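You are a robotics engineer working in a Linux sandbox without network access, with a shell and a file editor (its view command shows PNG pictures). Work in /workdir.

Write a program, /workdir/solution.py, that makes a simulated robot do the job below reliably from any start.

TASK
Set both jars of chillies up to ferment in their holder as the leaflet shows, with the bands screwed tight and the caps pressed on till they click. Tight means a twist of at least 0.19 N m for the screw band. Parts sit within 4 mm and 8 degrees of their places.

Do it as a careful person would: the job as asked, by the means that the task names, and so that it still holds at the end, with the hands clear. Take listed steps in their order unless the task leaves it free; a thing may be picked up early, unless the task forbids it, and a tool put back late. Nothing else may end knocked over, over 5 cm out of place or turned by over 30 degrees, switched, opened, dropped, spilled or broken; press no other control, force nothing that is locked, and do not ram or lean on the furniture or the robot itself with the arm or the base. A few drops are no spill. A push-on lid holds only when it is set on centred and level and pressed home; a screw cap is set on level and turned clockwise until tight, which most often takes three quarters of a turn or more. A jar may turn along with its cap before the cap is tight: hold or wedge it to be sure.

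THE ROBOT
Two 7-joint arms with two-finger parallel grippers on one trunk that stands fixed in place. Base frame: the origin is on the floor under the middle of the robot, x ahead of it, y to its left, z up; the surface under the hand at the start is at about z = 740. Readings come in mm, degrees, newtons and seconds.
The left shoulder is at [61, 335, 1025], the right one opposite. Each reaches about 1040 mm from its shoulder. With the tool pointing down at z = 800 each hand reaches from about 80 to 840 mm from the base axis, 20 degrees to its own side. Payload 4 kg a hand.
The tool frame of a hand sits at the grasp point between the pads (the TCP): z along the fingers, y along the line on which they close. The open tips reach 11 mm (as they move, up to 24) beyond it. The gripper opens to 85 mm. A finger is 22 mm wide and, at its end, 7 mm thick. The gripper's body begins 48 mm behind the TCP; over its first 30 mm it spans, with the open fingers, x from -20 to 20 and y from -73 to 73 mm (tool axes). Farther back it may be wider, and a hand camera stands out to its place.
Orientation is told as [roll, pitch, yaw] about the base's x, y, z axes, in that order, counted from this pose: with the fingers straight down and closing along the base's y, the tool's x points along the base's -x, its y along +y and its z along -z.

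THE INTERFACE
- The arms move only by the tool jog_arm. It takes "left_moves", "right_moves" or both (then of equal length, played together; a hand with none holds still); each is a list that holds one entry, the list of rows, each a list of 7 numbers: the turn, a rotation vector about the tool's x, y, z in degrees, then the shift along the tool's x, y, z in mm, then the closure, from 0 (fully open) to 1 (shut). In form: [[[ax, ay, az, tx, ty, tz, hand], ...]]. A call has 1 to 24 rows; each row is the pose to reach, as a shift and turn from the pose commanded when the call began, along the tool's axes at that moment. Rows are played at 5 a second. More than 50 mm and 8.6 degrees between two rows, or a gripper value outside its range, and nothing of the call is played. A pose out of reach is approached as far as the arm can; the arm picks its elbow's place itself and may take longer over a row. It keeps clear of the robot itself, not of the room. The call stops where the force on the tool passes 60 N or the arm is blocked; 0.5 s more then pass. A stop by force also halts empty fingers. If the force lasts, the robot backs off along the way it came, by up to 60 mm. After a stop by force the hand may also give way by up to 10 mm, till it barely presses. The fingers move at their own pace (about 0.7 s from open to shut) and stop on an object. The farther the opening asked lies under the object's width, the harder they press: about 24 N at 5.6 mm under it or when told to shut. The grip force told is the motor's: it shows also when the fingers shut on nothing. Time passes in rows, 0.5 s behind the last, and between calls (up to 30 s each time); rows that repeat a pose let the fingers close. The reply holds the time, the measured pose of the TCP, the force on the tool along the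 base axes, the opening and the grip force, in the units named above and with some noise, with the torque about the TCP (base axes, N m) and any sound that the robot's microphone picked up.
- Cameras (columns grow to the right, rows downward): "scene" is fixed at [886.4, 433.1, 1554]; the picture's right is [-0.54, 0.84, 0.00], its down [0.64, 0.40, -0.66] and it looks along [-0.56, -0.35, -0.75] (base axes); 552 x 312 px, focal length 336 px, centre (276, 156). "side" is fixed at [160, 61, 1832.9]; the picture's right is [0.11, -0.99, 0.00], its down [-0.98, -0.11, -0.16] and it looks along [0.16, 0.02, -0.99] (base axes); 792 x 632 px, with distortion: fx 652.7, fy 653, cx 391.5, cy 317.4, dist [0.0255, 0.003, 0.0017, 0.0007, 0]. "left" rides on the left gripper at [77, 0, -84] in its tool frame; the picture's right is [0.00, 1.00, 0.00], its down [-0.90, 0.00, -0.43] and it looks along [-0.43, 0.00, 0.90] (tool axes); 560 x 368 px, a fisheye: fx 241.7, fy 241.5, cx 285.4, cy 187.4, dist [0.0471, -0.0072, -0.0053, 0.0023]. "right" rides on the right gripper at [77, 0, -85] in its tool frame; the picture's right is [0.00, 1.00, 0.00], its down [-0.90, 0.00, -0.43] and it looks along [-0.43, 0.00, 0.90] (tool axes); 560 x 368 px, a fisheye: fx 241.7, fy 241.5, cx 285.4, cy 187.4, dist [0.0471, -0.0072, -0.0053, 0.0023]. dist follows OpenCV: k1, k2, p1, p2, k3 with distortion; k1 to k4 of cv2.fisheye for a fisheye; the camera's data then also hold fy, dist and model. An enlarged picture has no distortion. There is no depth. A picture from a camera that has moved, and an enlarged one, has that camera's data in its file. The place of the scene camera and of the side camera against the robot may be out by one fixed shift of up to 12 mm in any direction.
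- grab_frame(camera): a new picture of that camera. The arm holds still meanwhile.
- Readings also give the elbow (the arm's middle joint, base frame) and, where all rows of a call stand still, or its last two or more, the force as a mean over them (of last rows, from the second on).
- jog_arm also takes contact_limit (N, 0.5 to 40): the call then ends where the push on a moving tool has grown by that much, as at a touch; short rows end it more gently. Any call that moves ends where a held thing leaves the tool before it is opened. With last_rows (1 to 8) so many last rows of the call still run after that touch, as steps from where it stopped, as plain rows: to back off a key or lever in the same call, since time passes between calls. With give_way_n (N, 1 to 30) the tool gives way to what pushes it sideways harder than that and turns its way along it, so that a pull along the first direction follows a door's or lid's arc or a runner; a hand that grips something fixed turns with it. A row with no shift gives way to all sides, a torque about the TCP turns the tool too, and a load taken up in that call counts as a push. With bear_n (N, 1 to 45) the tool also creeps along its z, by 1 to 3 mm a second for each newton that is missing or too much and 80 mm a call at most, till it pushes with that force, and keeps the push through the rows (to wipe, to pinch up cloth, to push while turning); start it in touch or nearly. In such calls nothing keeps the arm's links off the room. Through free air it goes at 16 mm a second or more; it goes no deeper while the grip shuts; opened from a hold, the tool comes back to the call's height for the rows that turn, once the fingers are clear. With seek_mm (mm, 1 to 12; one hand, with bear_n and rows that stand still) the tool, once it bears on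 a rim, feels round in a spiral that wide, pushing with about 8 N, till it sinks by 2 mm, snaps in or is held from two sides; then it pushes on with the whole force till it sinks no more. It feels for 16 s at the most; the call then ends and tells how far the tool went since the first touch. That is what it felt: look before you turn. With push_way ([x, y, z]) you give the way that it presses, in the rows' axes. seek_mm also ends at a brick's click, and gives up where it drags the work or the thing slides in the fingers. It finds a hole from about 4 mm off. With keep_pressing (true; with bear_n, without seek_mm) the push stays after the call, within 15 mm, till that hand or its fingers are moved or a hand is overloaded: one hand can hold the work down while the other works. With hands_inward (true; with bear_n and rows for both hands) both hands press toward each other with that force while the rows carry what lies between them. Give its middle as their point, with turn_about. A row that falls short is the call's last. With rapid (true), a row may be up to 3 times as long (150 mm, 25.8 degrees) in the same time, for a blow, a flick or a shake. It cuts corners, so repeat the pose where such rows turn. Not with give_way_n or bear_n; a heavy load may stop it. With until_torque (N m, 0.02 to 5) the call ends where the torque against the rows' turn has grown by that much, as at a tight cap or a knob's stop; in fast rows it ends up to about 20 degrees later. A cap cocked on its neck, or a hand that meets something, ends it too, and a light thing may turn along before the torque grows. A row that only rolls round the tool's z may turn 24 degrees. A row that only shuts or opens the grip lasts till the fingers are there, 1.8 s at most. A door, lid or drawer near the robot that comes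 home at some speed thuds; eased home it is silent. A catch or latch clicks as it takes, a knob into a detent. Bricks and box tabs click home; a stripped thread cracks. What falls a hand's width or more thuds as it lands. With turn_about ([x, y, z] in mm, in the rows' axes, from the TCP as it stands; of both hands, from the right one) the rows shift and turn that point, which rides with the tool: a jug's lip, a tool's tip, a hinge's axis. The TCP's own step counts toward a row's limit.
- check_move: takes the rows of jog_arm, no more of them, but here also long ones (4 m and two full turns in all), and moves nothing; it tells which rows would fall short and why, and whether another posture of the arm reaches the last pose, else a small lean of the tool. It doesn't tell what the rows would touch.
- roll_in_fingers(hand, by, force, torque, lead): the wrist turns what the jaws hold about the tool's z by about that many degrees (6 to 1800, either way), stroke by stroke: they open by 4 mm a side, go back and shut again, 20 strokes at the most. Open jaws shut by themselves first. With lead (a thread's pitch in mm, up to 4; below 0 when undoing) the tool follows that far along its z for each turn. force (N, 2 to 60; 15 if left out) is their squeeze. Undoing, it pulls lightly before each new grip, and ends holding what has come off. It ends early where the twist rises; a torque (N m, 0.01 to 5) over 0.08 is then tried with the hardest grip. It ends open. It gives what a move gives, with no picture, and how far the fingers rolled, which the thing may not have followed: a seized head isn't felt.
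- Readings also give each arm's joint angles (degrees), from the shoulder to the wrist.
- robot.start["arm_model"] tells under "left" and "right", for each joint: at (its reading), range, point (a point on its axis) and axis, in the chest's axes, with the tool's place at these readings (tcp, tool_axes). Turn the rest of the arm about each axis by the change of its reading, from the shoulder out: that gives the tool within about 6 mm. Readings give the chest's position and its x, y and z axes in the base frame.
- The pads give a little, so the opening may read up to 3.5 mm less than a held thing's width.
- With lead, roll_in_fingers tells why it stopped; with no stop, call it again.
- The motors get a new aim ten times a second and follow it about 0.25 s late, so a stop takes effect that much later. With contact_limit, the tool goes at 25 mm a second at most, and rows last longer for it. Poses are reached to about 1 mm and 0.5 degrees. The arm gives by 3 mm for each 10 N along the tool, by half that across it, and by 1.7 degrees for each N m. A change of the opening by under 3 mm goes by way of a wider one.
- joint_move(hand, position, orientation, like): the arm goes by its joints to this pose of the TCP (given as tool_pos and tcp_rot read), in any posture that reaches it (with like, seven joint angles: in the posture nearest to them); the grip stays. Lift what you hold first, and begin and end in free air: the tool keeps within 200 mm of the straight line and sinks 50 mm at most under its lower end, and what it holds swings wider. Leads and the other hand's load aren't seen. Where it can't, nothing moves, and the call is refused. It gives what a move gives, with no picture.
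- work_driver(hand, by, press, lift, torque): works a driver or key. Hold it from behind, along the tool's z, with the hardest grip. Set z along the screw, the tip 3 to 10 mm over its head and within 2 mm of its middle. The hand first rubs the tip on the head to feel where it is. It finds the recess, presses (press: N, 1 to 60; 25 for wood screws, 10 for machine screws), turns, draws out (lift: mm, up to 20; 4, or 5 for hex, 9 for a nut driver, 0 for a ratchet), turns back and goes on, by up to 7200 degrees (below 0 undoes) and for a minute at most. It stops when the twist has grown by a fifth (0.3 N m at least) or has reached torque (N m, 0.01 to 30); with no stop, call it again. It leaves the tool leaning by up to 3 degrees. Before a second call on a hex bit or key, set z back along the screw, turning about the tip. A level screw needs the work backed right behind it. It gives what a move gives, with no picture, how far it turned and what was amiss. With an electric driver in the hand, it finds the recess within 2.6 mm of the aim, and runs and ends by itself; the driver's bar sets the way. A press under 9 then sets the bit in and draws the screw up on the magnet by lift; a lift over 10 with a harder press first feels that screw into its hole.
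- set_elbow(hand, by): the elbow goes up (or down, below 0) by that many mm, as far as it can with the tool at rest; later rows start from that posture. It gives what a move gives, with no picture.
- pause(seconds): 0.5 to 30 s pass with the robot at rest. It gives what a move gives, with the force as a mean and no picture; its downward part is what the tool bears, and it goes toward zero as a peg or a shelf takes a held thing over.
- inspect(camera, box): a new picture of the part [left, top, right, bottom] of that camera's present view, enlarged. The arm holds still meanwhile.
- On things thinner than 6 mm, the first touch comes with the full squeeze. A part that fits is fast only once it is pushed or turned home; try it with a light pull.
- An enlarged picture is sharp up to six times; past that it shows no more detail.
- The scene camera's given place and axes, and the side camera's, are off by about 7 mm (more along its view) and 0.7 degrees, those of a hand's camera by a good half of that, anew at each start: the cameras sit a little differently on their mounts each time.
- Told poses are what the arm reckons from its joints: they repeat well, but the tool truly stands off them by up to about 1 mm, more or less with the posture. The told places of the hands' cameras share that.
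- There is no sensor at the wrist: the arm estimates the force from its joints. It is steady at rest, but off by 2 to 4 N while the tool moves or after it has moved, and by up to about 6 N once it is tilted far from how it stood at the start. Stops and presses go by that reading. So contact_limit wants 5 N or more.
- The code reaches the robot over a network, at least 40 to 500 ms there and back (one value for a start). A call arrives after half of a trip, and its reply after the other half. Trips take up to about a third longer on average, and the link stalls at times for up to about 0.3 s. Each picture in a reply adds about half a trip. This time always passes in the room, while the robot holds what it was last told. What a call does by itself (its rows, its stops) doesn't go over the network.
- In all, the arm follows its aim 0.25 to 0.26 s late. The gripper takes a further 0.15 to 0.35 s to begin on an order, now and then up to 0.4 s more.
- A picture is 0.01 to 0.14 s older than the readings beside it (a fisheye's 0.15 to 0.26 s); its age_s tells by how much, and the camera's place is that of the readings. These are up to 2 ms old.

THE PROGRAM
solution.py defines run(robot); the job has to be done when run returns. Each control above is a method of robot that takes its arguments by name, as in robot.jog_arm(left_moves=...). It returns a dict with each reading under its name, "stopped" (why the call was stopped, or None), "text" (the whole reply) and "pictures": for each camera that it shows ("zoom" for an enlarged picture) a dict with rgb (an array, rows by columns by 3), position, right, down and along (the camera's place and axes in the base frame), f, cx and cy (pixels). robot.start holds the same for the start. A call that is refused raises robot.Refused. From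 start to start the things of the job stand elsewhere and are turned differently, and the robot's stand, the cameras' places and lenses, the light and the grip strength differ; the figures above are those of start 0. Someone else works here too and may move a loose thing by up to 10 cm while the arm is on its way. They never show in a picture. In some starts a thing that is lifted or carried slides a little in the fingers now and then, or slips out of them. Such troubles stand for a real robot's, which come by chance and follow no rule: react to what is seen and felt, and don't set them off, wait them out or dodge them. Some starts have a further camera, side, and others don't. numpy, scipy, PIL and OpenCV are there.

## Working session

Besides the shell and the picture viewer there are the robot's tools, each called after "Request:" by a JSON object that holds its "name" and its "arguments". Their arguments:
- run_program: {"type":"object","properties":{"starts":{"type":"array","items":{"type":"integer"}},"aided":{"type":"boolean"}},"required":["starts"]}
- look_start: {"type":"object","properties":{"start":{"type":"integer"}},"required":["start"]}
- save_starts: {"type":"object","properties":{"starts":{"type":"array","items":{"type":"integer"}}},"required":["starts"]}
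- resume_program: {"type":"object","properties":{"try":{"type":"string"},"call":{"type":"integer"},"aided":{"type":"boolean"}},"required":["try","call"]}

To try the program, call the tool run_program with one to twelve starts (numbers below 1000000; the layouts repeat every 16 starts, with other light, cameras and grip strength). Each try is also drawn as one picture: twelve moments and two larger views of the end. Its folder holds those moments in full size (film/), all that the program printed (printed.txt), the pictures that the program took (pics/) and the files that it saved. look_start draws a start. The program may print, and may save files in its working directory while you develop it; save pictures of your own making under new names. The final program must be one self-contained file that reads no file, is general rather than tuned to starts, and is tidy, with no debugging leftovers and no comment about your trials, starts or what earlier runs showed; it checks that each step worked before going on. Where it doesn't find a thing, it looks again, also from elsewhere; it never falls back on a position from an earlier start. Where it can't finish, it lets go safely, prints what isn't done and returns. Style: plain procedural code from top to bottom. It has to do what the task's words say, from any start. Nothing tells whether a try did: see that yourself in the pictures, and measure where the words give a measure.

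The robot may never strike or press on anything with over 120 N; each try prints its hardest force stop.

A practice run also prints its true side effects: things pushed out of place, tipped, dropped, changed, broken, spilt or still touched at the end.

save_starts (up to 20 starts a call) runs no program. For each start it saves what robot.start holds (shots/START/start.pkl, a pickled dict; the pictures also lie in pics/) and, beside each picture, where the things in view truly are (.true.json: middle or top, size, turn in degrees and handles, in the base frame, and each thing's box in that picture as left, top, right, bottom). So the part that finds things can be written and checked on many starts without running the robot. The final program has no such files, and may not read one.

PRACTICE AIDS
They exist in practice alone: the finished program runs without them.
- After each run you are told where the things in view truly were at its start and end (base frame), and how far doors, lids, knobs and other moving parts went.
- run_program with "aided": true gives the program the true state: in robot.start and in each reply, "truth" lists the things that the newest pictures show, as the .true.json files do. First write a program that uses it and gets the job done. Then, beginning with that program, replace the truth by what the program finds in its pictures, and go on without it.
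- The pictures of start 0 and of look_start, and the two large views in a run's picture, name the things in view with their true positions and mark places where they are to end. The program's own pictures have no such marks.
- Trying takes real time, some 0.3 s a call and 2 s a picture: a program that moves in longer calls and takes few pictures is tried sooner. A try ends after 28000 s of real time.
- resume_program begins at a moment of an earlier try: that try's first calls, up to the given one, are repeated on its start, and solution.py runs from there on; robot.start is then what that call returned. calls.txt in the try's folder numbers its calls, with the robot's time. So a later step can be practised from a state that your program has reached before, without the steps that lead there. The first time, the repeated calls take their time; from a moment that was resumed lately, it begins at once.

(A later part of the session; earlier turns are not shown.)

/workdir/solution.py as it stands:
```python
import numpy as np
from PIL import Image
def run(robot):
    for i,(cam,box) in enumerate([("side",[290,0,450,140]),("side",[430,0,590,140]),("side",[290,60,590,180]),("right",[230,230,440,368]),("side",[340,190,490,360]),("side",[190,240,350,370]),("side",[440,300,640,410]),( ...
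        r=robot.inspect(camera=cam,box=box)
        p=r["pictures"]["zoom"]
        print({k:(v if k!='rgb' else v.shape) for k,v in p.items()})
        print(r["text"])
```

Request:
{"name": "run_program", "arguments": {"starts": [0]}}

```text
start 0: the program ran to its end; ended at 1 s after 8 calls; force stops 0; side effects: none; picture: runs/002_start0/film.png
truly, at the start (base frame, mm): red chilli jar middle [574.0, 419.0, 800.0], turned -80.0 degrees; pickling weight middle [516.0, 245.0, 763.0], turned -114.0 degrees; grommet lid middle [392.0, 280.0, 762.0], turned 71.0 degrees; airlock cup middle [296.0, 355.0, 783.0], turned 150.0 degrees; airlock bell middle [302.0, -46.0, 768.0], turned 36.0 degrees; green chilli jar middle [547.0, -173.0, 800.0], turned -94.0 degrees; pickling weight middle [242.0, -85.0, 758.0], turned -125.0 degrees; grommet lid middle [302.0, -276.0, 762.0], turned -58.0 degrees; airlock cup middle [291.0, 38.0, 783.0], turned 103.0 degrees; airlock bell middle [238.0, -145.0, 750.0], turned 89.0 degrees; screw band middle [292.0, 249.0, 758.0], turned -12.0 degrees; airlock cap middle [275.0, 174.0, 756.0], turned 75.0 degrees; screw band middle [341.0, -168.0, 758.0], turned 38.0 degrees; airlock cap middle [564.0, -264.0, 756.0], turned -38.0 degrees; jar holder middle [470.0, 60.0, 765.0], turned -90.0 degrees; blue prep board middle [420.0, 60.0, 753.0], turned -90.0 degrees
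truly, at the end (base frame, mm): red chilli jar middle [574.0, 419.0, 800.0], turned -80.0 degrees; pickling weight middle [516.0, 245.0, 763.0], turned -114.0 degrees; grommet lid middle [392.0, 280.0, 762.0], turned 71.0 degrees; airlock cup middle [296.0, 355.0, 783.0], turned 150.0 degrees; airlock bell middle [302.0, -46.0, 768.0], turned 36.0 degrees; green chilli jar middle [547.0, -173.0, 800.0], turned -94.0 degrees; pickling weight middle [242.0, -85.0, 758.0], turned -125.0 degrees; grommet lid middle [302.0, -276.0, 762.0], turned -58.0 degrees; airlock cup middle [291.0, 38.0, 783.0], turned 103.0 degrees; airlock bell middle [238.0, -145.0, 750.0], turned 89.0 degrees; screw band middle [292.0, 249.0, 758.0], turned -12.0 degrees; airlock cap middle [275.0, 174.0, 756.0], turned 75.0 degrees; screw band middle [341.0, -168.0, 758.0], turned 38.0 degrees; airlock cap middle [564.0, -264.0, 756.0], turned -38.0 degrees; jar holder middle [470.0, 60.0, 765.0], turned -90.0 degrees; blue prep board middle [420.0, 60.0, 753.0], turned -90.0 degrees
{'position': array([ 160. ,   61. , 1832.9]), 'right': array([ 0.1094, -0.994 ,  0.    ]), 'down': array([-0.9813, -0.108 , -0.1591]), 'along': array([ 0.1582,  0.0174, -0.9873]), 'f': 2971.8, 'cx': 493.9, 'cy': 1438.9, 'age_s': 0.031, 'rgb': (632, 792, 3)}
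4.55 times; it has an f, cx and cy of its own
{'position': array([ 160. ,   61. , 1832.9]), 'right': array([ 0.1094, -0.994 ,  0.    ]), 'down': array([-0.9813, -0.108 , -0.1591]), 'along': array([ 0.1582,  0.0174, -0.9873]), 'f': 2965.0, 'cx': -139.8, 'cy': 1435.6, 'age_s': 0.03, 'rgb': (632, 792, 3)}
4.54 times; it has an f, cx and cy of its own
{'position': array([ 160. ,   61. , 1832.9]), 'right': array([ 0.1094, -0.994 ,  0.    ]), 'down': array([-0.9813, -0.108 , -0.1591]), 'along': array([ 0.1582,  0.0174, -0.9873]), 'f': 1727.4, 'cx': 268.4, 'cy': 837.1, 'age_s': 0.039, 'rgb': (632, 792, 3)}
2.65 times; it has an f, cx and cy of its own
{'position': array([ 296.6,  -50.9, 1159.2]), 'right': array([ 1.3e-03,  1.0e+00, -2.0e-04]), 'down': array([ 0.9034, -0.0011,  0.4288]), 'along': array([ 4.288e-01, -7.000e-04, -9.034e-01]), 'f': 469.7, 'cx': 131.6, 'cy': -12.9, 'age_s': 0.159, 'rgb': (560, 560, 3)}
1.94 times; it has an f, cx and cy of its own
{'position': array([ 160. ,   61. , 1832.9]), 'right': array([ 0.1094, -0.994 ,  0.    ]), 'down': array([-0.9813, -0.108 , -0.1591]), 'along': array([ 0.1582,  0.0174, -0.9873]), 'f': 2429.2, 'cx': 308.6, 'cy': 473.9, 'age_s': 0.018, 'rgb': (632, 792, 3)}
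3.72 times; it has an f, cx and cy of its own
{'position': array([ 160. ,   61. , 1832.9]), 'right': array([ 0.1094, -0.994 ,  0.    ]), 'down': array([-0.9813, -0.108 , -0.1591]), 'along': array([ 0.1582,  0.0174, -0.9873]), 'f': 3176.6, 'cx': 986.4, 'cy': 376.6, 'age_s': 0.017, 'rgb': (632, 792, 3)}
4.87 times; it has an f, cx and cy of its own
{'position': array([ 160. ,   61. , 1832.9]), 'right': array([ 0.1094, -0.994 ,  0.    ]), 'down': array([-0.9813, -0.108 , -0.1591]), 'along': array([ 0.1582,  0.0174, -0.9873]), 'f': 2598.7, 'cx': -193.0, 'cy': 166.9, 'age_s': 0.04, 'rgb': (632, 792, 3)}
3.98 times; it has an f, cx and cy of its own
{'position': array([ 160. ,   61. , 1832.9]), 'right': array([ 0.1094, -0.994 ,  0.    ]), 'down': array([-0.9813, -0.108 , -0.1591]), 'along': array([ 0.1582,  0.0174, -0.9873]), 'f': 3240.8, 'cx': 1097.2, 'cy': 1046.9, 'age_s': 0.04, 'rgb': (632, 792, 3)}
4.97 times; it has an f, cx and cy of its own
```

View /tmp/m0.png

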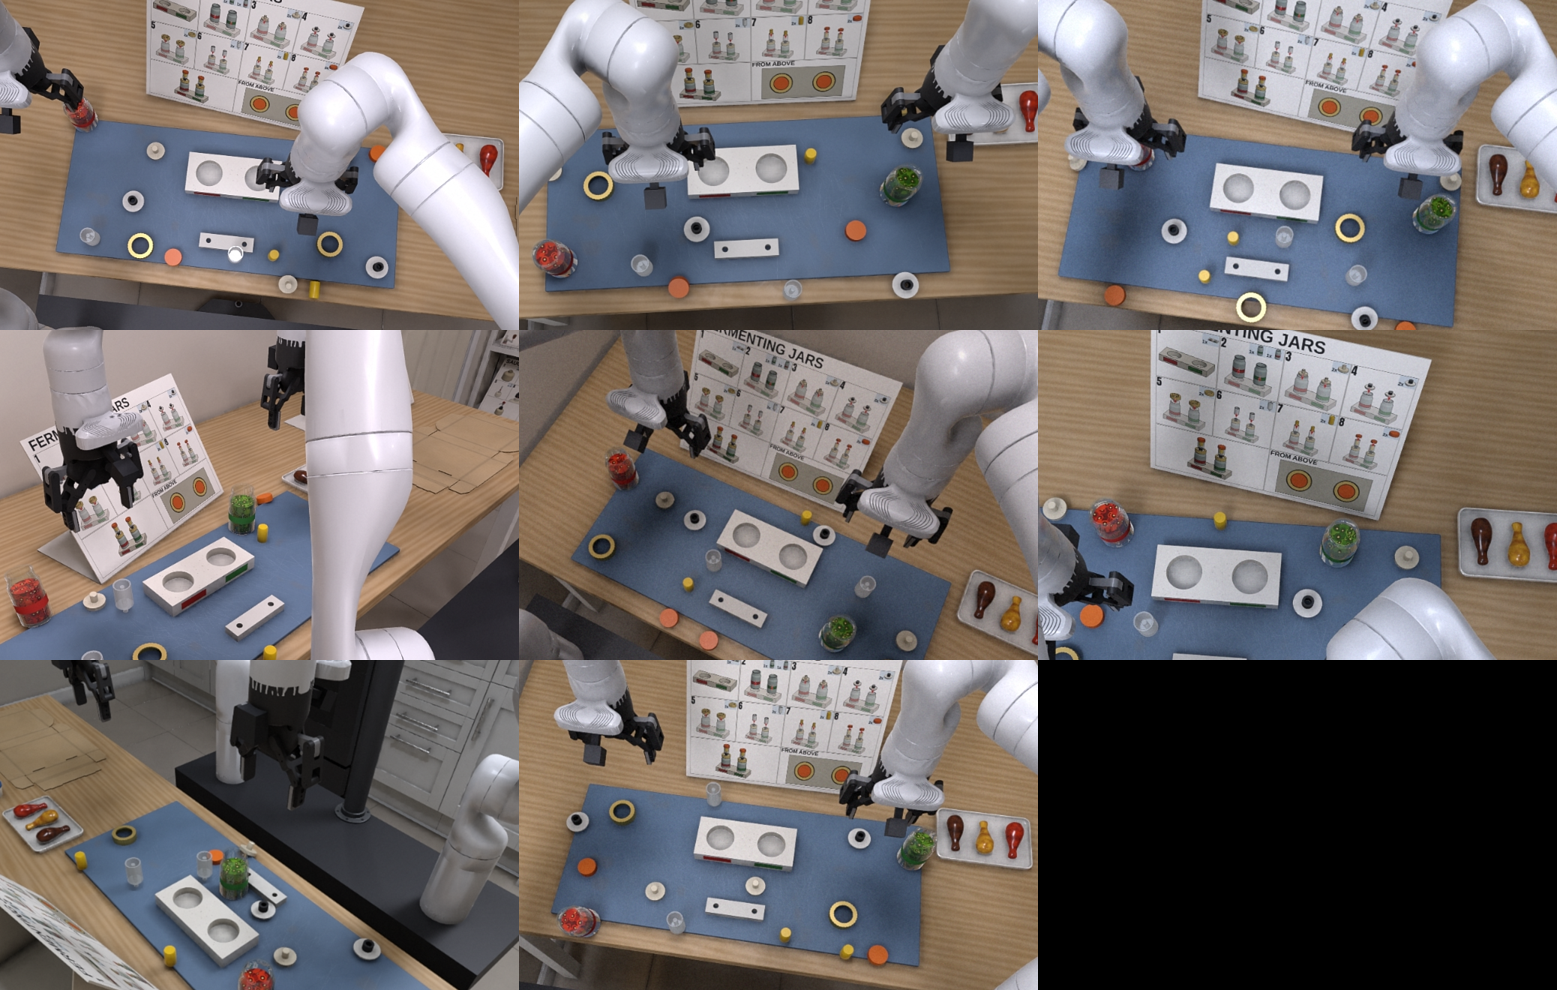

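```bash
cd /workdir; ls -R runs/002_start0; cat runs/002_start0/calls.txt
```

```text
runs/002_start0:
calls.txt
film
film.png
pics
printed.txt
solution.py

runs/002_start0/film:
00_0s.png
01_0s.png
02_0s.png
03_0s.png
04_0s.png
05_0s.png
06_1s.png
07_1s.png
08_1s.png
09_1s.png
10_1s.png
11_1s.png

runs/002_start0/pics:
000_left.json
000_left.png
000_right.json
000_right.png
000_scene.json
000_scene.png
000_side.json
000_side.png
001_zoom.json
001_zoom.png
002_zoom.json
002_zoom.png
003_zoom.json
003_zoom.png
004_zoom.json
004_zoom.png
005_zoom.json
005_zoom.png
006_zoom.json
006_zoom.png
007_zoom.json
007_zoom.png
008_zoom.json
008_zoom.png
1 0.1 s inspect
2 0.2 s inspect
3 0.5 s inspect
4 0.6 s inspect
5 0.7 s inspect
6 0.8 s inspect
7 0.9 s inspect
8 1.0 s inspect
```

```bash
cd /workdir; python3 - <<'EOF'
from PIL import Image
P='runs/002_start0/pics/'
for k,l in enumerate([[1,2],[5,6,7,8]]):
    W=Image.new('RGB',(792*2,632*((len(l)+1)//2)))
    for i,n in enumerate(l): W.paste(Image.open(P+f'{n:03d}_zoom.png'),((i%2)*792,(i//2)*632))
    W.save(f'/tmp/m{k}.png')
EOF
```

```text
(no output)
```

View /tmp/m0.png

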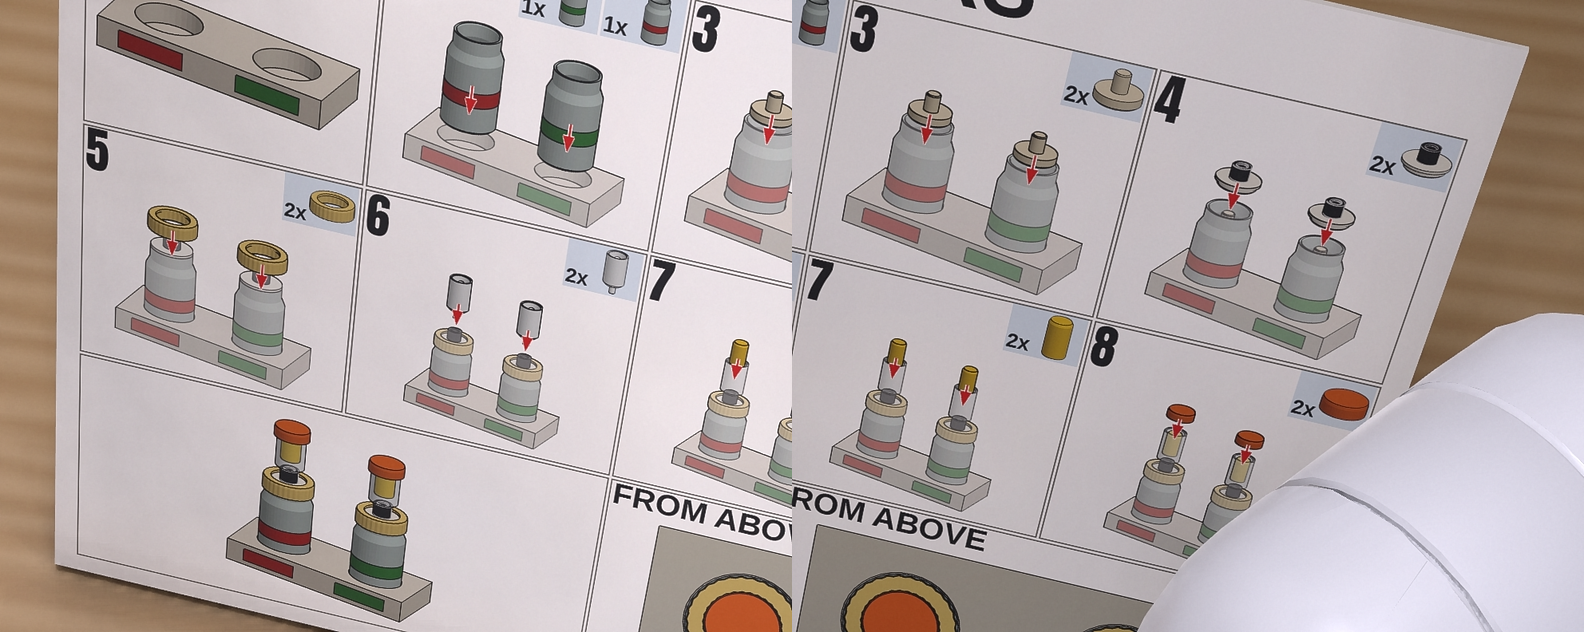

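View /tmp/m1.png

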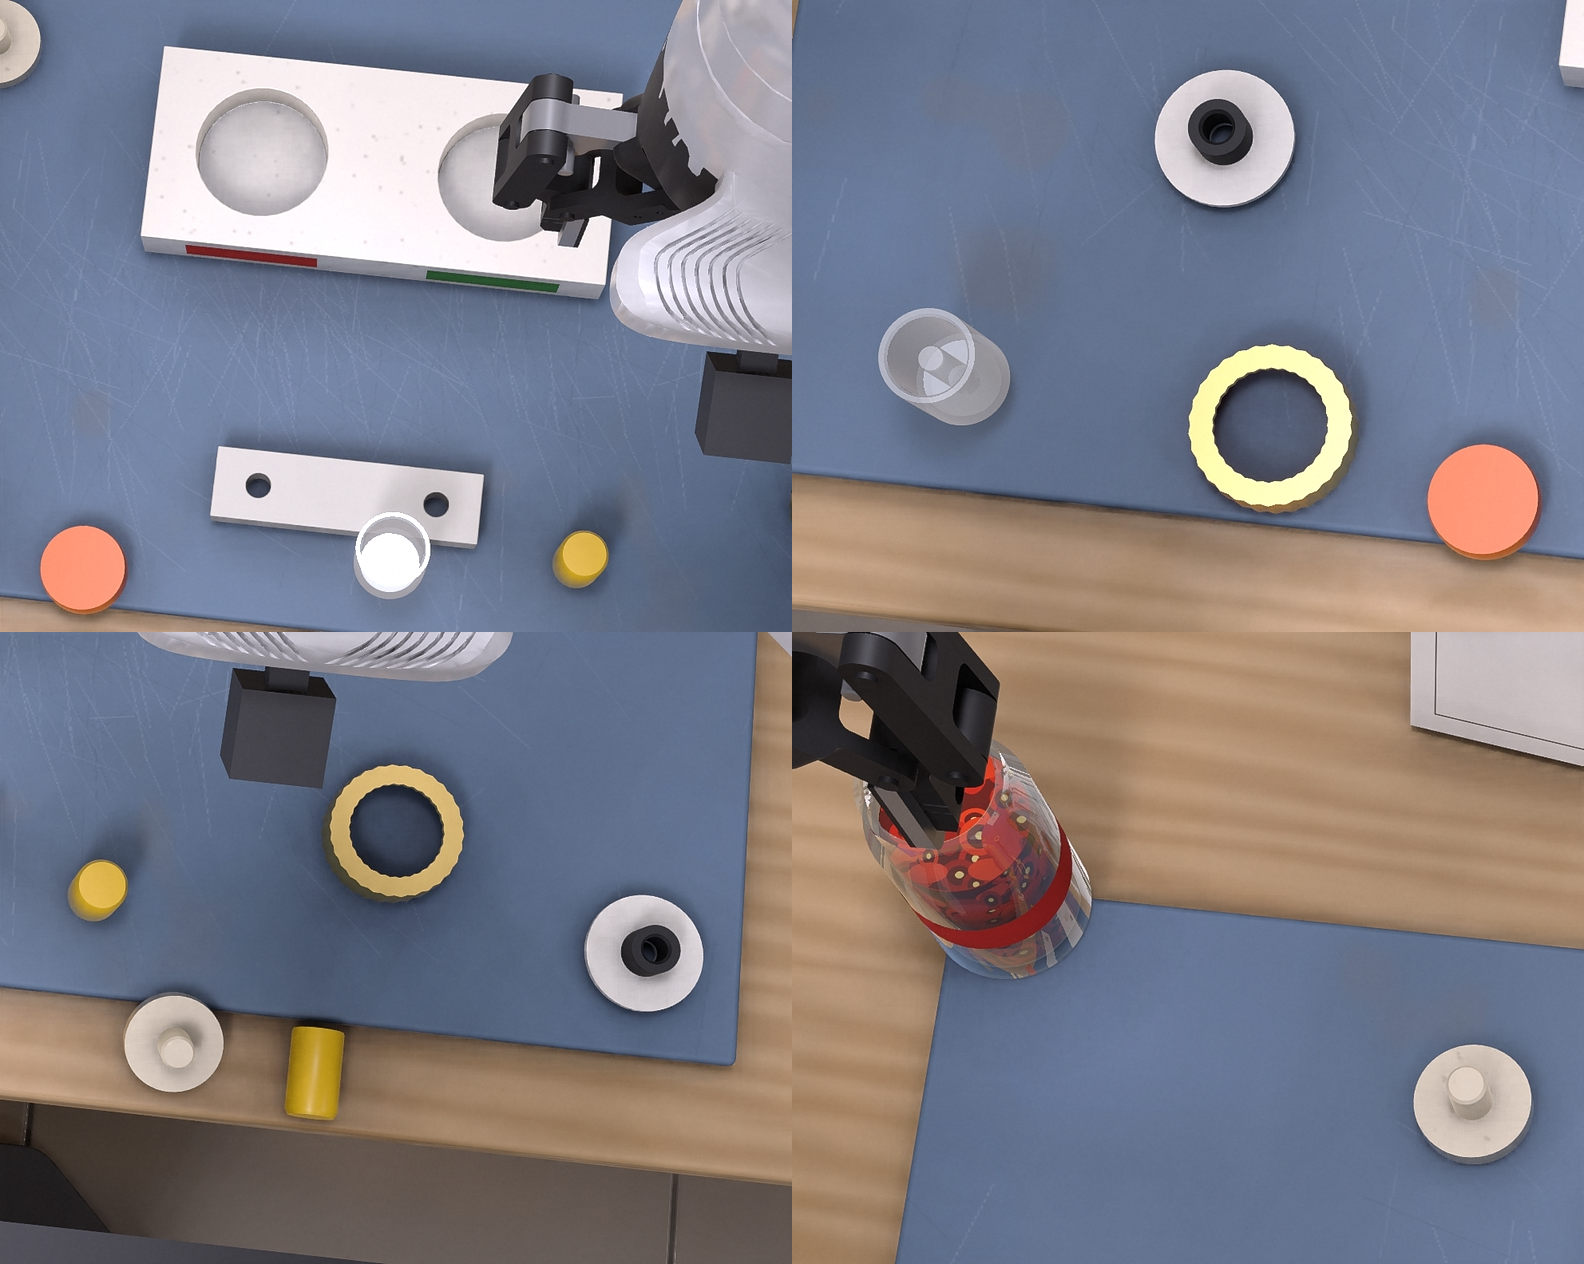

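```bash
mkdir -p /workdir/dev; cd /workdir; cat > dev/x_core.py <<'EOF'
import time, pickle
import numpy as np, cv2
from scipy.spatial.transform import Rotation as Rot
R0=np.diag([-1.,1.,-1.])
S={}
def note(r):
    S['last']=r
    for h in ('left','right'):
        if h+'_tool_pos' in r:
            S[h]=dict(p=np.array(r[h+'_tool_pos'],float),R=Rot.from_euler('xyz',r[h+'_tcp_rot'],degrees=True).as_matrix()@R0,q=r.get(h+'_joint angles'),w=r.get(h+'_gripper_width'))
    return r
def ori(yaw,pitch=0,roll=0):
    return Rot.from_euler('z',yaw,degrees=True).as_matrix()@Rot.from_euler('xy',[roll,pitch],degrees=True).as_matrix()@R0
def rpy(R): return Rot.from_matrix(R@R0).as_euler('xyz',degrees=True).tolist()
GRIP={'left':0.,'right':0.}
def go(robot,h,p,R=None,grip=None,step=40,**kw):
    if grip is not None: GRIP[h]=grip
    p=np.array(p,float)
    while True:
        s=S[h]
        if R is None: R=s['R']
        d=s['R'].T@(p-s['p']); w=Rot.from_matrix(s['R'].T@R).as_rotvec(degrees=True)
        n=max(1,int(np.ceil(max(np.linalg.norm(d)/step,np.linalg.norm(w)/8))))
        rows=[list(map(float,[*(w*k/n),*(d*k/n),GRIP[h]])) for k in range(1,min(n,24)+1)]
        t=time.time()
        r=note(robot.jog_arm(**{h+'_moves':[rows]},**kw))
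        print('go',h,p.round(1),'->',S[h]['p'],'rot err %.2f'%np.degrees(Rot.from_matrix(S[h]['R'].T@R).magnitude()),S[h]['q'],'F',r.get(h+'_contact_force'),'w',S[h]['w'],r['stopped'],'real %.1f'%(time.time()-t),'t',r['time'])
        if n<=24 or r['stopped']: return r
def jm(robot,h,p,R,like=None):
    t=time.time()
    kw={} if like is None else dict(like=like)
    r=note(robot.joint_move(hand=h,position=[float(x) for x in p],orientation=rpy(R),**kw))
    print('jm',h,np.round(p,1),'->',S[h]['p'],S[h]['q'],r['stopped'],'real %.1f'%(time.time()-t),'t',r['time'])
    return r
CAMP=np.array([77,0,-84.5]); CAMR=np.array([[0,1,0],[-.9034,0,-.4287],[-.4287,0,.9034]])
def fish(h,X):
    s=S[h]; c=CAMR@(s['R'].T@(np.array(X,float)-s['p'])-CAMP)
    th=np.arctan2(np.hypot(c[0],c[1]),c[2]); k=[0.0471,-0.0072,-0.0053,0.0023]
    td=th*(1+k[0]*th**2+k[1]*th**4+k[2]*th**6+k[3]*th**8)
    u=c[:2]/max(1e-9,np.hypot(c[0],c[1]))*td*241.6+[285.4,187.4]
    return u,np.linalg.norm(c)
def zoom(robot,h,X,half):
    u,d=fish(h,X); a=241.6*half/d
    box=[int(max(0,u[0]-a)),int(max(0,u[1]-a)),int(min(560,u[0]+a)),int(min(368,u[1]+a))]
    t=time.time()
    r=robot.inspect(camera=h,box=box); p=r['pictures']['zoom']
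    print('zoom',box,p['f'],p['cx'],p['cy'],p['rgb'].shape,'real %.1f'%(time.time()-t))
    return p
def view(X,yaw,pitch,dist):
    R=ori(yaw,pitch)
    return np.array(X,float)-R@(CAMP+dist*CAMR[2]),R
EOF
cat dev/x_core.py > solution.py; cat >> solution.py <<'EOF'
def run(robot):
    note(robot.start)
    r=go(robot,'right',[420,-100,1050],ori(0))
    print(r['text']); print(list(r), list(r['pictures']))
    r=robot.grab_frame(camera='right'); print(r['text'], list(r))
    for X,half,yaw,pitch,dist in [([291,38,783],45,0,0,200),([291,38,783],45,-60,-30,200),([302,-46,768],35,-60,-30,200),([341,-168,758],40,-60,-30,200),([302,-276,762],40,-60,-30,200),([547,-173,800],65,-30,-30,220),([470,60,770],120,0,-10,250),([242,-85,758],40,-90,-20,200),([238,-145,750],40,-90,-20,200)]:
        p,R=view(X,yaw,pitch,dist)
        go(robot,'right',[*S['right']['p'][:2],max(S['right']['p'][2],920)])
        go(robot,'right',[p[0],p[1],max(p[2],920)],R)
        go(robot,'right',p,R)
        zoom(robot,'right',X,half)
    print(robot.check_move(right_moves=[[[0,0,200,0,0,-100,0]]])['text'])
    print(robot.check_move(right_moves=[[[0,0,-200,0,0,-100,0]]]))
EOF
```

```text
(no output)
```

Request:
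{"name": "run_program", "arguments": {"starts": [0]}}

```text
start 0: the program ran to its end; ended at 35 s after 40 calls; force stops 0; side effects: none; picture: runs/003_start0/film.png
truly, at the start (base frame, mm): red chilli jar middle [574.0, 419.0, 800.0], turned -80.0 degrees; pickling weight middle [516.0, 245.0, 763.0], turned -114.0 degrees; grommet lid middle [392.0, 280.0, 762.0], turned 71.0 degrees; airlock cup middle [296.0, 355.0, 783.0], turned 150.0 degrees; airlock bell middle [302.0, -46.0, 768.0], turned 36.0 degrees; green chilli jar middle [547.0, -173.0, 800.0], turned -94.0 degrees; pickling weight middle [242.0, -85.0, 758.0], turned -125.0 degrees; grommet lid middle [302.0, -276.0, 762.0], turned -58.0 degrees; airlock cup middle [291.0, 38.0, 783.0], turned 103.0 degrees; airlock bell middle [238.0, -145.0, 750.0], turned 89.0 degrees; screw band middle [292.0, 249.0, 758.0], turned -12.0 degrees; airlock cap middle [275.0, 174.0, 756.0], turned 75.0 degrees; screw band middle [341.0, -168.0, 758.0], turned 38.0 degrees; airlock cap middle [564.0, -264.0, 756.0], turned -38.0 degrees; jar holder middle [470.0, 60.0, 765.0], turned -90.0 degrees; blue prep board middle [420.0, 60.0, 753.0], turned -90.0 degrees
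truly, at the end (base frame, mm): red chilli jar middle [574.0, 419.0, 800.0], turned -80.0 degrees; pickling weight middle [516.0, 245.0, 763.0], turned -114.0 degrees; grommet lid middle [392.0, 280.0, 762.0], turned 71.0 degrees; airlock cup middle [296.0, 355.0, 783.0], turned 150.0 degrees; airlock bell middle [302.0, -46.0, 768.0], turned 36.0 degrees; green chilli jar middle [547.0, -173.0, 800.0], turned -94.0 degrees; pickling weight middle [242.0, -85.0, 758.0], turned -125.0 degrees; grommet lid middle [302.0, -276.0, 762.0], turned -58.0 degrees; airlock cup middle [291.0, 38.0, 783.0], turned 103.0 degrees; airlock bell middle [238.0, -145.0, 750.0], turned 89.0 degrees; screw band middle [292.0, 249.0, 758.0], turned -12.0 degrees; airlock cap middle [275.0, 174.0, 756.0], turned 75.0 degrees; screw band middle [341.0, -168.0, 758.0], turned 38.0 degrees; airlock cap middle [564.0, -264.0, 756.0], turned -38.0 degrees; blue prep board middle [420.0, 60.0, 753.0], turned -90.0 degrees; jar holder middle [470.0, 60.0, 765.0], turned -90.0 degrees
4.3 -227.9  840.8] rot err 0.53 [73.3, 25.3, 17.5, 137.3, 32.9, 37.8, 33.7] F [0.9, -2.1, -0.8] w 85.1 None real 0.9 t 19.5
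zoom [237, 138, 334, 235] 1361.3 279.2 285.1 (560, 560, 3) real 1.2
go right [ 274.3 -227.9  920. ] -> [ 274.8 -227.3  921.4] rot err 0.57 [72.3, 11.0, 14.8, 131.4, 28.6, 56.3, 42.8] F [-1.0, -0.7, -0.2] w 85.1 None real 0.8 t 20.6
go right [ 484.5 -136.9  920. ] -> [ 485.2 -137.2  919.1] rot err 0.53 [53.3, 24.7, 14.0, 110.5, 36.2, 41.2, 81.9] F [-0.8, -0.6, -0.7] w 85.1 None real 1.5 t 22.6
go right [ 484.5 -136.9  890.3] -> [ 484.2 -136.7  890. ] rot err 0.26 [54.8, 27.7, 16.5, 113.0, 37.2, 35.6, 79.6] F [1.2, -2.5, -0.7] w 85.1 None real 1.1 t 23.3
zoom [213, 116, 356, 259] 897.0 283.5 279.6 (560, 560, 3) real 1.5
go right [ 484.2 -136.7  920. ] -> [ 483.4 -137.3  920.4] rot err 0.14 [53.7, 24.1, 14.7, 111.1, 35.4, 40.4, 83.2] F [-0.3, -0.8, -1.3] w 85.1 None real 0.7 t 24.2
go right [415.7  60.  920. ] -> [416.2  60.2 919.8] rot err 0.14 [46.9, 32.3, -8.2, 88.0, 15.1, 55.0, 118.1] F [-0.9, -1.3, -0.8] w 85.1 None real 1.8 t 26.1
go right [415.7  60.  904. ] -> [416.   60.4 904. ] rot err 0.22 [47.0, 33.4, -8.0, 89.3, 15.7, 52.6, 117.3] F [-0.5, -1.1, -0.7] w 85.1 None real 0.8 t 26.8
zoom [169, 71, 401, 303] 503.1 281.0 281.0 (560, 560, 3) real 1.2
go right [416.   60.4 920. ] -> [416.3  60.4 919.7] rot err 0.00 [46.7, 32.3, -8.5, 88.0, 15.3, 55.0, 117.9] F [2.8, -0.7, -0.6] w 85.1 None real 0.7 t 27.7
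go right [242.  -43.9 920. ] -> [241.7 -44.6 920.1] rot err 0.28 [75.2, 25.8, 14.4, 102.6, 3.6, 69.8, 26.9] F [0.0, -1.9, -0.9] w 85.1 None real 3.3 t 30.7
go right [242.  -43.9 845.4] -> [242.1 -44.7 844.9] rot err 0.71 [73.9, 33.7, 12.8, 106.8, 2.9, 58.6, 26.1] F [-0.2, -2.1, -0.7] w 85.1 None real 1.2 t 31.7
zoom [236, 137, 334, 234] 1347.8 281.9 290.9 (560, 560, 3) real 1.5
go right [242.1 -44.7 920. ] -> [242.6 -45.1 921.2] rot err 0.51 [75.0, 26.0, 14.2, 102.2, 3.7, 70.4, 27.2] F [1.1, -1.7, -2.1] w 85.1 None real 1.2 t 32.7
go right [ 238.  -103.9  920. ] -> [ 237.8 -103.9  920. ] rot err 0.34 [72.6, 19.9, 14.5, 112.4, 5.8, 65.6, 28.8] F [1.6, -0.4, -0.7] w 85.1 None real 1.8 t 33.7
go right [ 238.  -103.9  837.4] -> [ 238.5 -103.9  836.5] rot err 0.32 [72.4, 29.8, 14.6, 118.0, 4.3, 50.4, 28.3] F [2.3, -1.8, -0.3] w 85.1 None real 1.4 t 34.8
zoom [236, 139, 333, 236] 1361.3 285.1 279.2 (560, 560, 3) real 1.4
every row is in reach
{'stopped': None, 'text': 'every row is in reach', 'every row is in reach': '', 'pictures': {}}
```

```bash
cd /workdir; head -50 runs/003_start0/printed.txt | cut -c1-220; ls runs/003_start0/pics; cat > dev/mont.py <<'EOF'
import sys
from PIL import Image, ImageDraw
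def mont(files,out,cols=3,size=None,labels=None):
    ims=[Image.open(f).convert('RGB') if isinstance(f,str) else Image.fromarray(f) for f in files]
    if size: ims=[im.resize((size,int(im.height*size/im.width)),Image.LANCZOS) for im in ims]
    w=max(i.width for i in ims); h=max(i.height for i in ims)
    W=Image.new('RGB',(w*cols,h*((len(ims)+cols-1)//cols)))
    d=ImageDraw.Draw(W)
    for i,im in enumerate(ims):
        W.paste(im,((i%cols)*w,(i//cols)*h))
        l=labels[i] if labels else (files[i].split('/')[-1] if isinstance(files[i],str) else str(i))
        d.rectangle([(i%cols)*w,(i//cols)*h,(i%cols)*w+6*len(l)+4,(i//cols)*h+12],fill=(0,0,0))
        d.text(((i%cols)*w+2,(i//cols)*h),l,fill=(255,255,0))
    W.save(out)
if __name__=='__main__':
    mont(sys.argv[4:],sys.argv[1],int(sys.argv[2]),int(sys.argv[3]) or None)
EOF
python3 dev/mont.py /tmp/m0.png 3 0 runs/003_start0/pics/*zoom.png
```

```text
go right [ 420. -100. 1050.] -> [ 419.7 -100.2 1049.9] rot err 0.25 [27.0, 17.0, -7.1, 85.7, 1.9, 77.5, 145.7] F [0.4, -1.5, 0.2] w 85.1 None real 0.8 t 1.0
time: 1.0
left_tool_pos: [462.5, 373.2, 1100.5]
left_tcp_rot: [-0.2, 0.0, -0.1]
left_contact_force: [-0.4, 0.4, 0.1]
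left_wrist_torque: [-0.14, 0.06, 0.01]
left_gripper_width: 85.1
left_grip_force: 0.0
left_joint angles: [15.7, 13.0, 28.9, 82.9, -6.4, 85.8, -166.8]
left_elbow: [156.1, 309.8, 1434.0]
right_tool_pos: [419.7, -100.2, 1049.9]
right_tcp_rot: [0.1, 0.2, -0.1]
right_contact_force: [0.4, -1.5, 0.2]
right_wrist_torque: [0.22, 0.2, 0.11]
right_gripper_width: 85.1
right_grip_force: 0.0
right_joint angles: [27.0, 17.0, -7.1, 85.7, 1.9, 77.5, 145.7]
right_elbow: [171.0, -279.2, 1427.1]
right joints allow a turn about the tool's z of: [360.0, -30.0]
chest position: [0.1, -0.0, 1024.7]
chest axes: [[1.0, 0.0, 0.0], [0.0, 1.0, 0.0], [0.0, 0.0, 1.0]]
['stopped', 'text', 'time', 'left_tool_pos', 'left_tcp_rot', 'left_contact_force', 'left_wrist_torque', 'left_gripper_width', 'left_grip_force', 'left_joint angles', 'left_elbow', 'right_tool_pos', 'right_tcp_rot', 'righ
taken ['stopped', 'text', 'taken', 'pictures']
go right [ 419.7 -100.2 1049.9] -> [ 419.7 -100.2 1050. ] rot err 0.22 [27.2, 16.9, -7.1, 85.8, 2.1, 77.5, 145.5] F [0.3, -0.6, -1.1] w 85.1 None real 0.6 t 2.0
go right [282.3  38.  920. ] -> [281.9  38.1 920. ] rot err 0.14 [50.5, 24.8, -11.5, 100.3, 5.8, 55.5, 115.6] F [1.1, 0.6, 1.0] w 85.1 None real 1.7 t 3.9
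go right [282.3  38.  879.2] -> [282.6  37.3 878.8] rot err 0.14 [50.6, 28.4, -11.4, 103.7, 7.1, 48.7, 114.5] F [-1.3, -1.1, -1.7] w 85.1 None real 0.9 t 5.0
zoom [231, 132, 340, 241] 1204.3 279.2 284.8 (560, 560, 3) real 1.2
go right [282.6  37.3 920. ] -> [282.8  37.7 920. ] rot err 0.51 [49.5, 24.9, -12.7, 100.4, 6.4, 55.5, 115.7] F [0.0, -0.2, -2.2] w 85.1 None real 1.0 t 6.0
go right [263.2  86.2 920. ] -> [263.2  86.7 920.2] rot err 0.53 [82.1, 42.9, 9.5, 74.8, 14.7, 84.4, 41.3] F [-0.5, -0.9, -2.4] w 85.1 None real 1.4 t 8.4
go right [263.2  86.2 861.9] -> [262.8  85.8 861.9] rot err 0.32 [82.5, 47.2, 10.1, 78.3, 13.9, 77.1, 40.2] F [0.4, -1.6, 1.1] w 85.1 None real 0.7 t 9.3
zoom [231, 132, 340, 241] 1204.3 279.2 284.8 (560, 560, 3) real 1.2
go right [262.8  85.8 920. ] -> [263.2  86.1 920. ] rot err 0.45 [82.1, 42.5, 9.6, 75.4, 14.6, 83.9, 42.1] F [-0.1, -1.9, -2.1] w 85.1 None real 0.7 t 10.4
go right [274.2   2.2 920. ] -> [273.9   1.6 920.4] rot err 0.35 [81.0, 33.8, 11.5, 93.1, 16.9, 74.6, 42.3] F [-0.1, -2.7, 0.2] w 85.1 None real 1.3 t 11.7
go right [274.2   2.2 846.9] -> [274.6   2.9 847.4] rot err 0.36 [80.1, 40.5, 10.5, 96.7, 16.9, 64.7, 38.7] F [1.0, -2.3, 0.8] w 85.1 None real 1.3 t 12.6
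zoom [242, 145, 327, 229] 1563.0 285.9 282.7 (560, 560, 3) real 1.2
go right [274.6   2.9 920. ] -> [273.7   3.2 919.8] rot err 0.48 [80.8, 33.6, 11.5, 93.2, 16.5, 74.2, 42.3] F [0.4, -0.7, -1.1] w 85.1 None real 0.9 t 13.7
go right [ 313.2 -119.8  920. ] -> [ 313.3 -121.   920.1] rot err 0.28 [73.0, 23.2, 13.6, 112.7, 23.4, 62.5, 45.9] F [1.3, -1.9, -0.5] w 85.1 None real 1.3 t 15.0
go right [ 313.2 -119.8  836.9] -> [ 313.6 -118.8  836.8] rot err 0.32 [73.7, 33.6, 14.9, 117.2, 23.9, 48.4, 41.4] F [0.2, -3.4, -0.7] w 85.1 None real 1.6 t 16.2
zoom [235, 139, 332, 235] 1361.3 291.1 281.9 (560, 560, 3) real 1.6
go right [ 313.6 -118.8  920. ] -> [ 313.4 -119.5  921.5] rot err 0.32 [73.0, 22.9, 13.6, 112.6, 23.2, 62.4, 46.6] F [-0.3, -1.4, -0.1] w 85.1 None real 1.6 t 17.4
go right [ 274.2 -227.8  920. ] -> [ 273.4 -228.5  919.3] rot err 0.20 [71.8, 11.1, 14.0, 131.8, 28.9, 55.9, 41.9] F [-0.9, -2.6, 0.0] w 85.1 None real 1.1 t 18.6
go right [ 274.2 -227.8  840.9] -> [ 274.3 -227.9  840.8] rot err 0.53 [73.3, 25.3, 17.5, 137.3, 32.9, 37.8, 33.7] F [0.9, -2.1, -0.8] w 85.1 None real 0.9 t 19.5
zoom [237, 138, 334, 235] 1361.3 279.2 285.1 (560, 560, 3) real 1.2
go right [ 274.3 -227.9  920. ] -> [ 274.8 -227.3  921.4] rot err 0.57 [72.3, 11.0, 14.8, 131.4, 28.6, 56.3, 42.8] F [-1.0, -0.7, -0.2] w 85.1 None real 0.8 t 20.6
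go right [ 484.5 -136.9  920. ] -> [ 485.2 -137.2  919.1] rot err 0.53 [53.3, 24.7, 14.0, 110.5, 36.2, 41.2, 81.9] F [-0.8, -0.6, -0.7] w 85.1 None real 1.5 t 22.6
go right [ 484.5 -136.9  890.3] -> [ 484.2 -136.7  890. ] rot err 0.26 [54.8, 27.7, 16.5, 113.0, 37.2, 35.6, 79.6] F [1.2, -2.5, -0.7] w 85.1 None real 1.1 t 23.3
zoom [213, 116, 356, 259] 897.0 283.5 279.6 (560, 560, 3) real 1.5
go right [ 484.2 -136.7  920. ] -> [ 483.4 -137.3  920.4] rot err 0.14 [53.7, 24.1, 14.7, 111.1, 35.4, 40.4, 83.2] F [-0.3, -0.8, -1.3] w 85.1 None real 0.7 t 24.2
go right [415.7  60.  920. ] -> [416.2  60.2 919.8] rot err 0.14 [46.9, 32.3, -8.2, 88.0, 15.1, 55.0, 118.1] F [-0.9, -1.3, -0.8] w 85.1 None real 1.8 t 26.1
go right [415.7  60.  904. ] -> [416.   60.4 904. ] rot err 0.22 [47.0, 33.4, -8.0, 89.3, 15.7, 52.6, 117.3] F [-0.5, -1.1, -0.7] w 85.1 None real 0.8 t 26.8
000_left.json
000_left.png
000_right.json
000_right.png
000_scene.json
000_scene.png
000_side.json
000_side.png
002_right.json
002_right.png
006_zoom.json
006_zoom.png
011_zoom.json
011_zoom.png
016_zoom.json
016_zoom.png
021_zoom.json
021_zoom.png
025_zoom.json
025_zoom.png
030_zoom.json
030_zoom.png
034_zoom.json
034_zoom.png
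039_zoom.json
039_zoom.png
044_zoom.json
044_zoom.png
```

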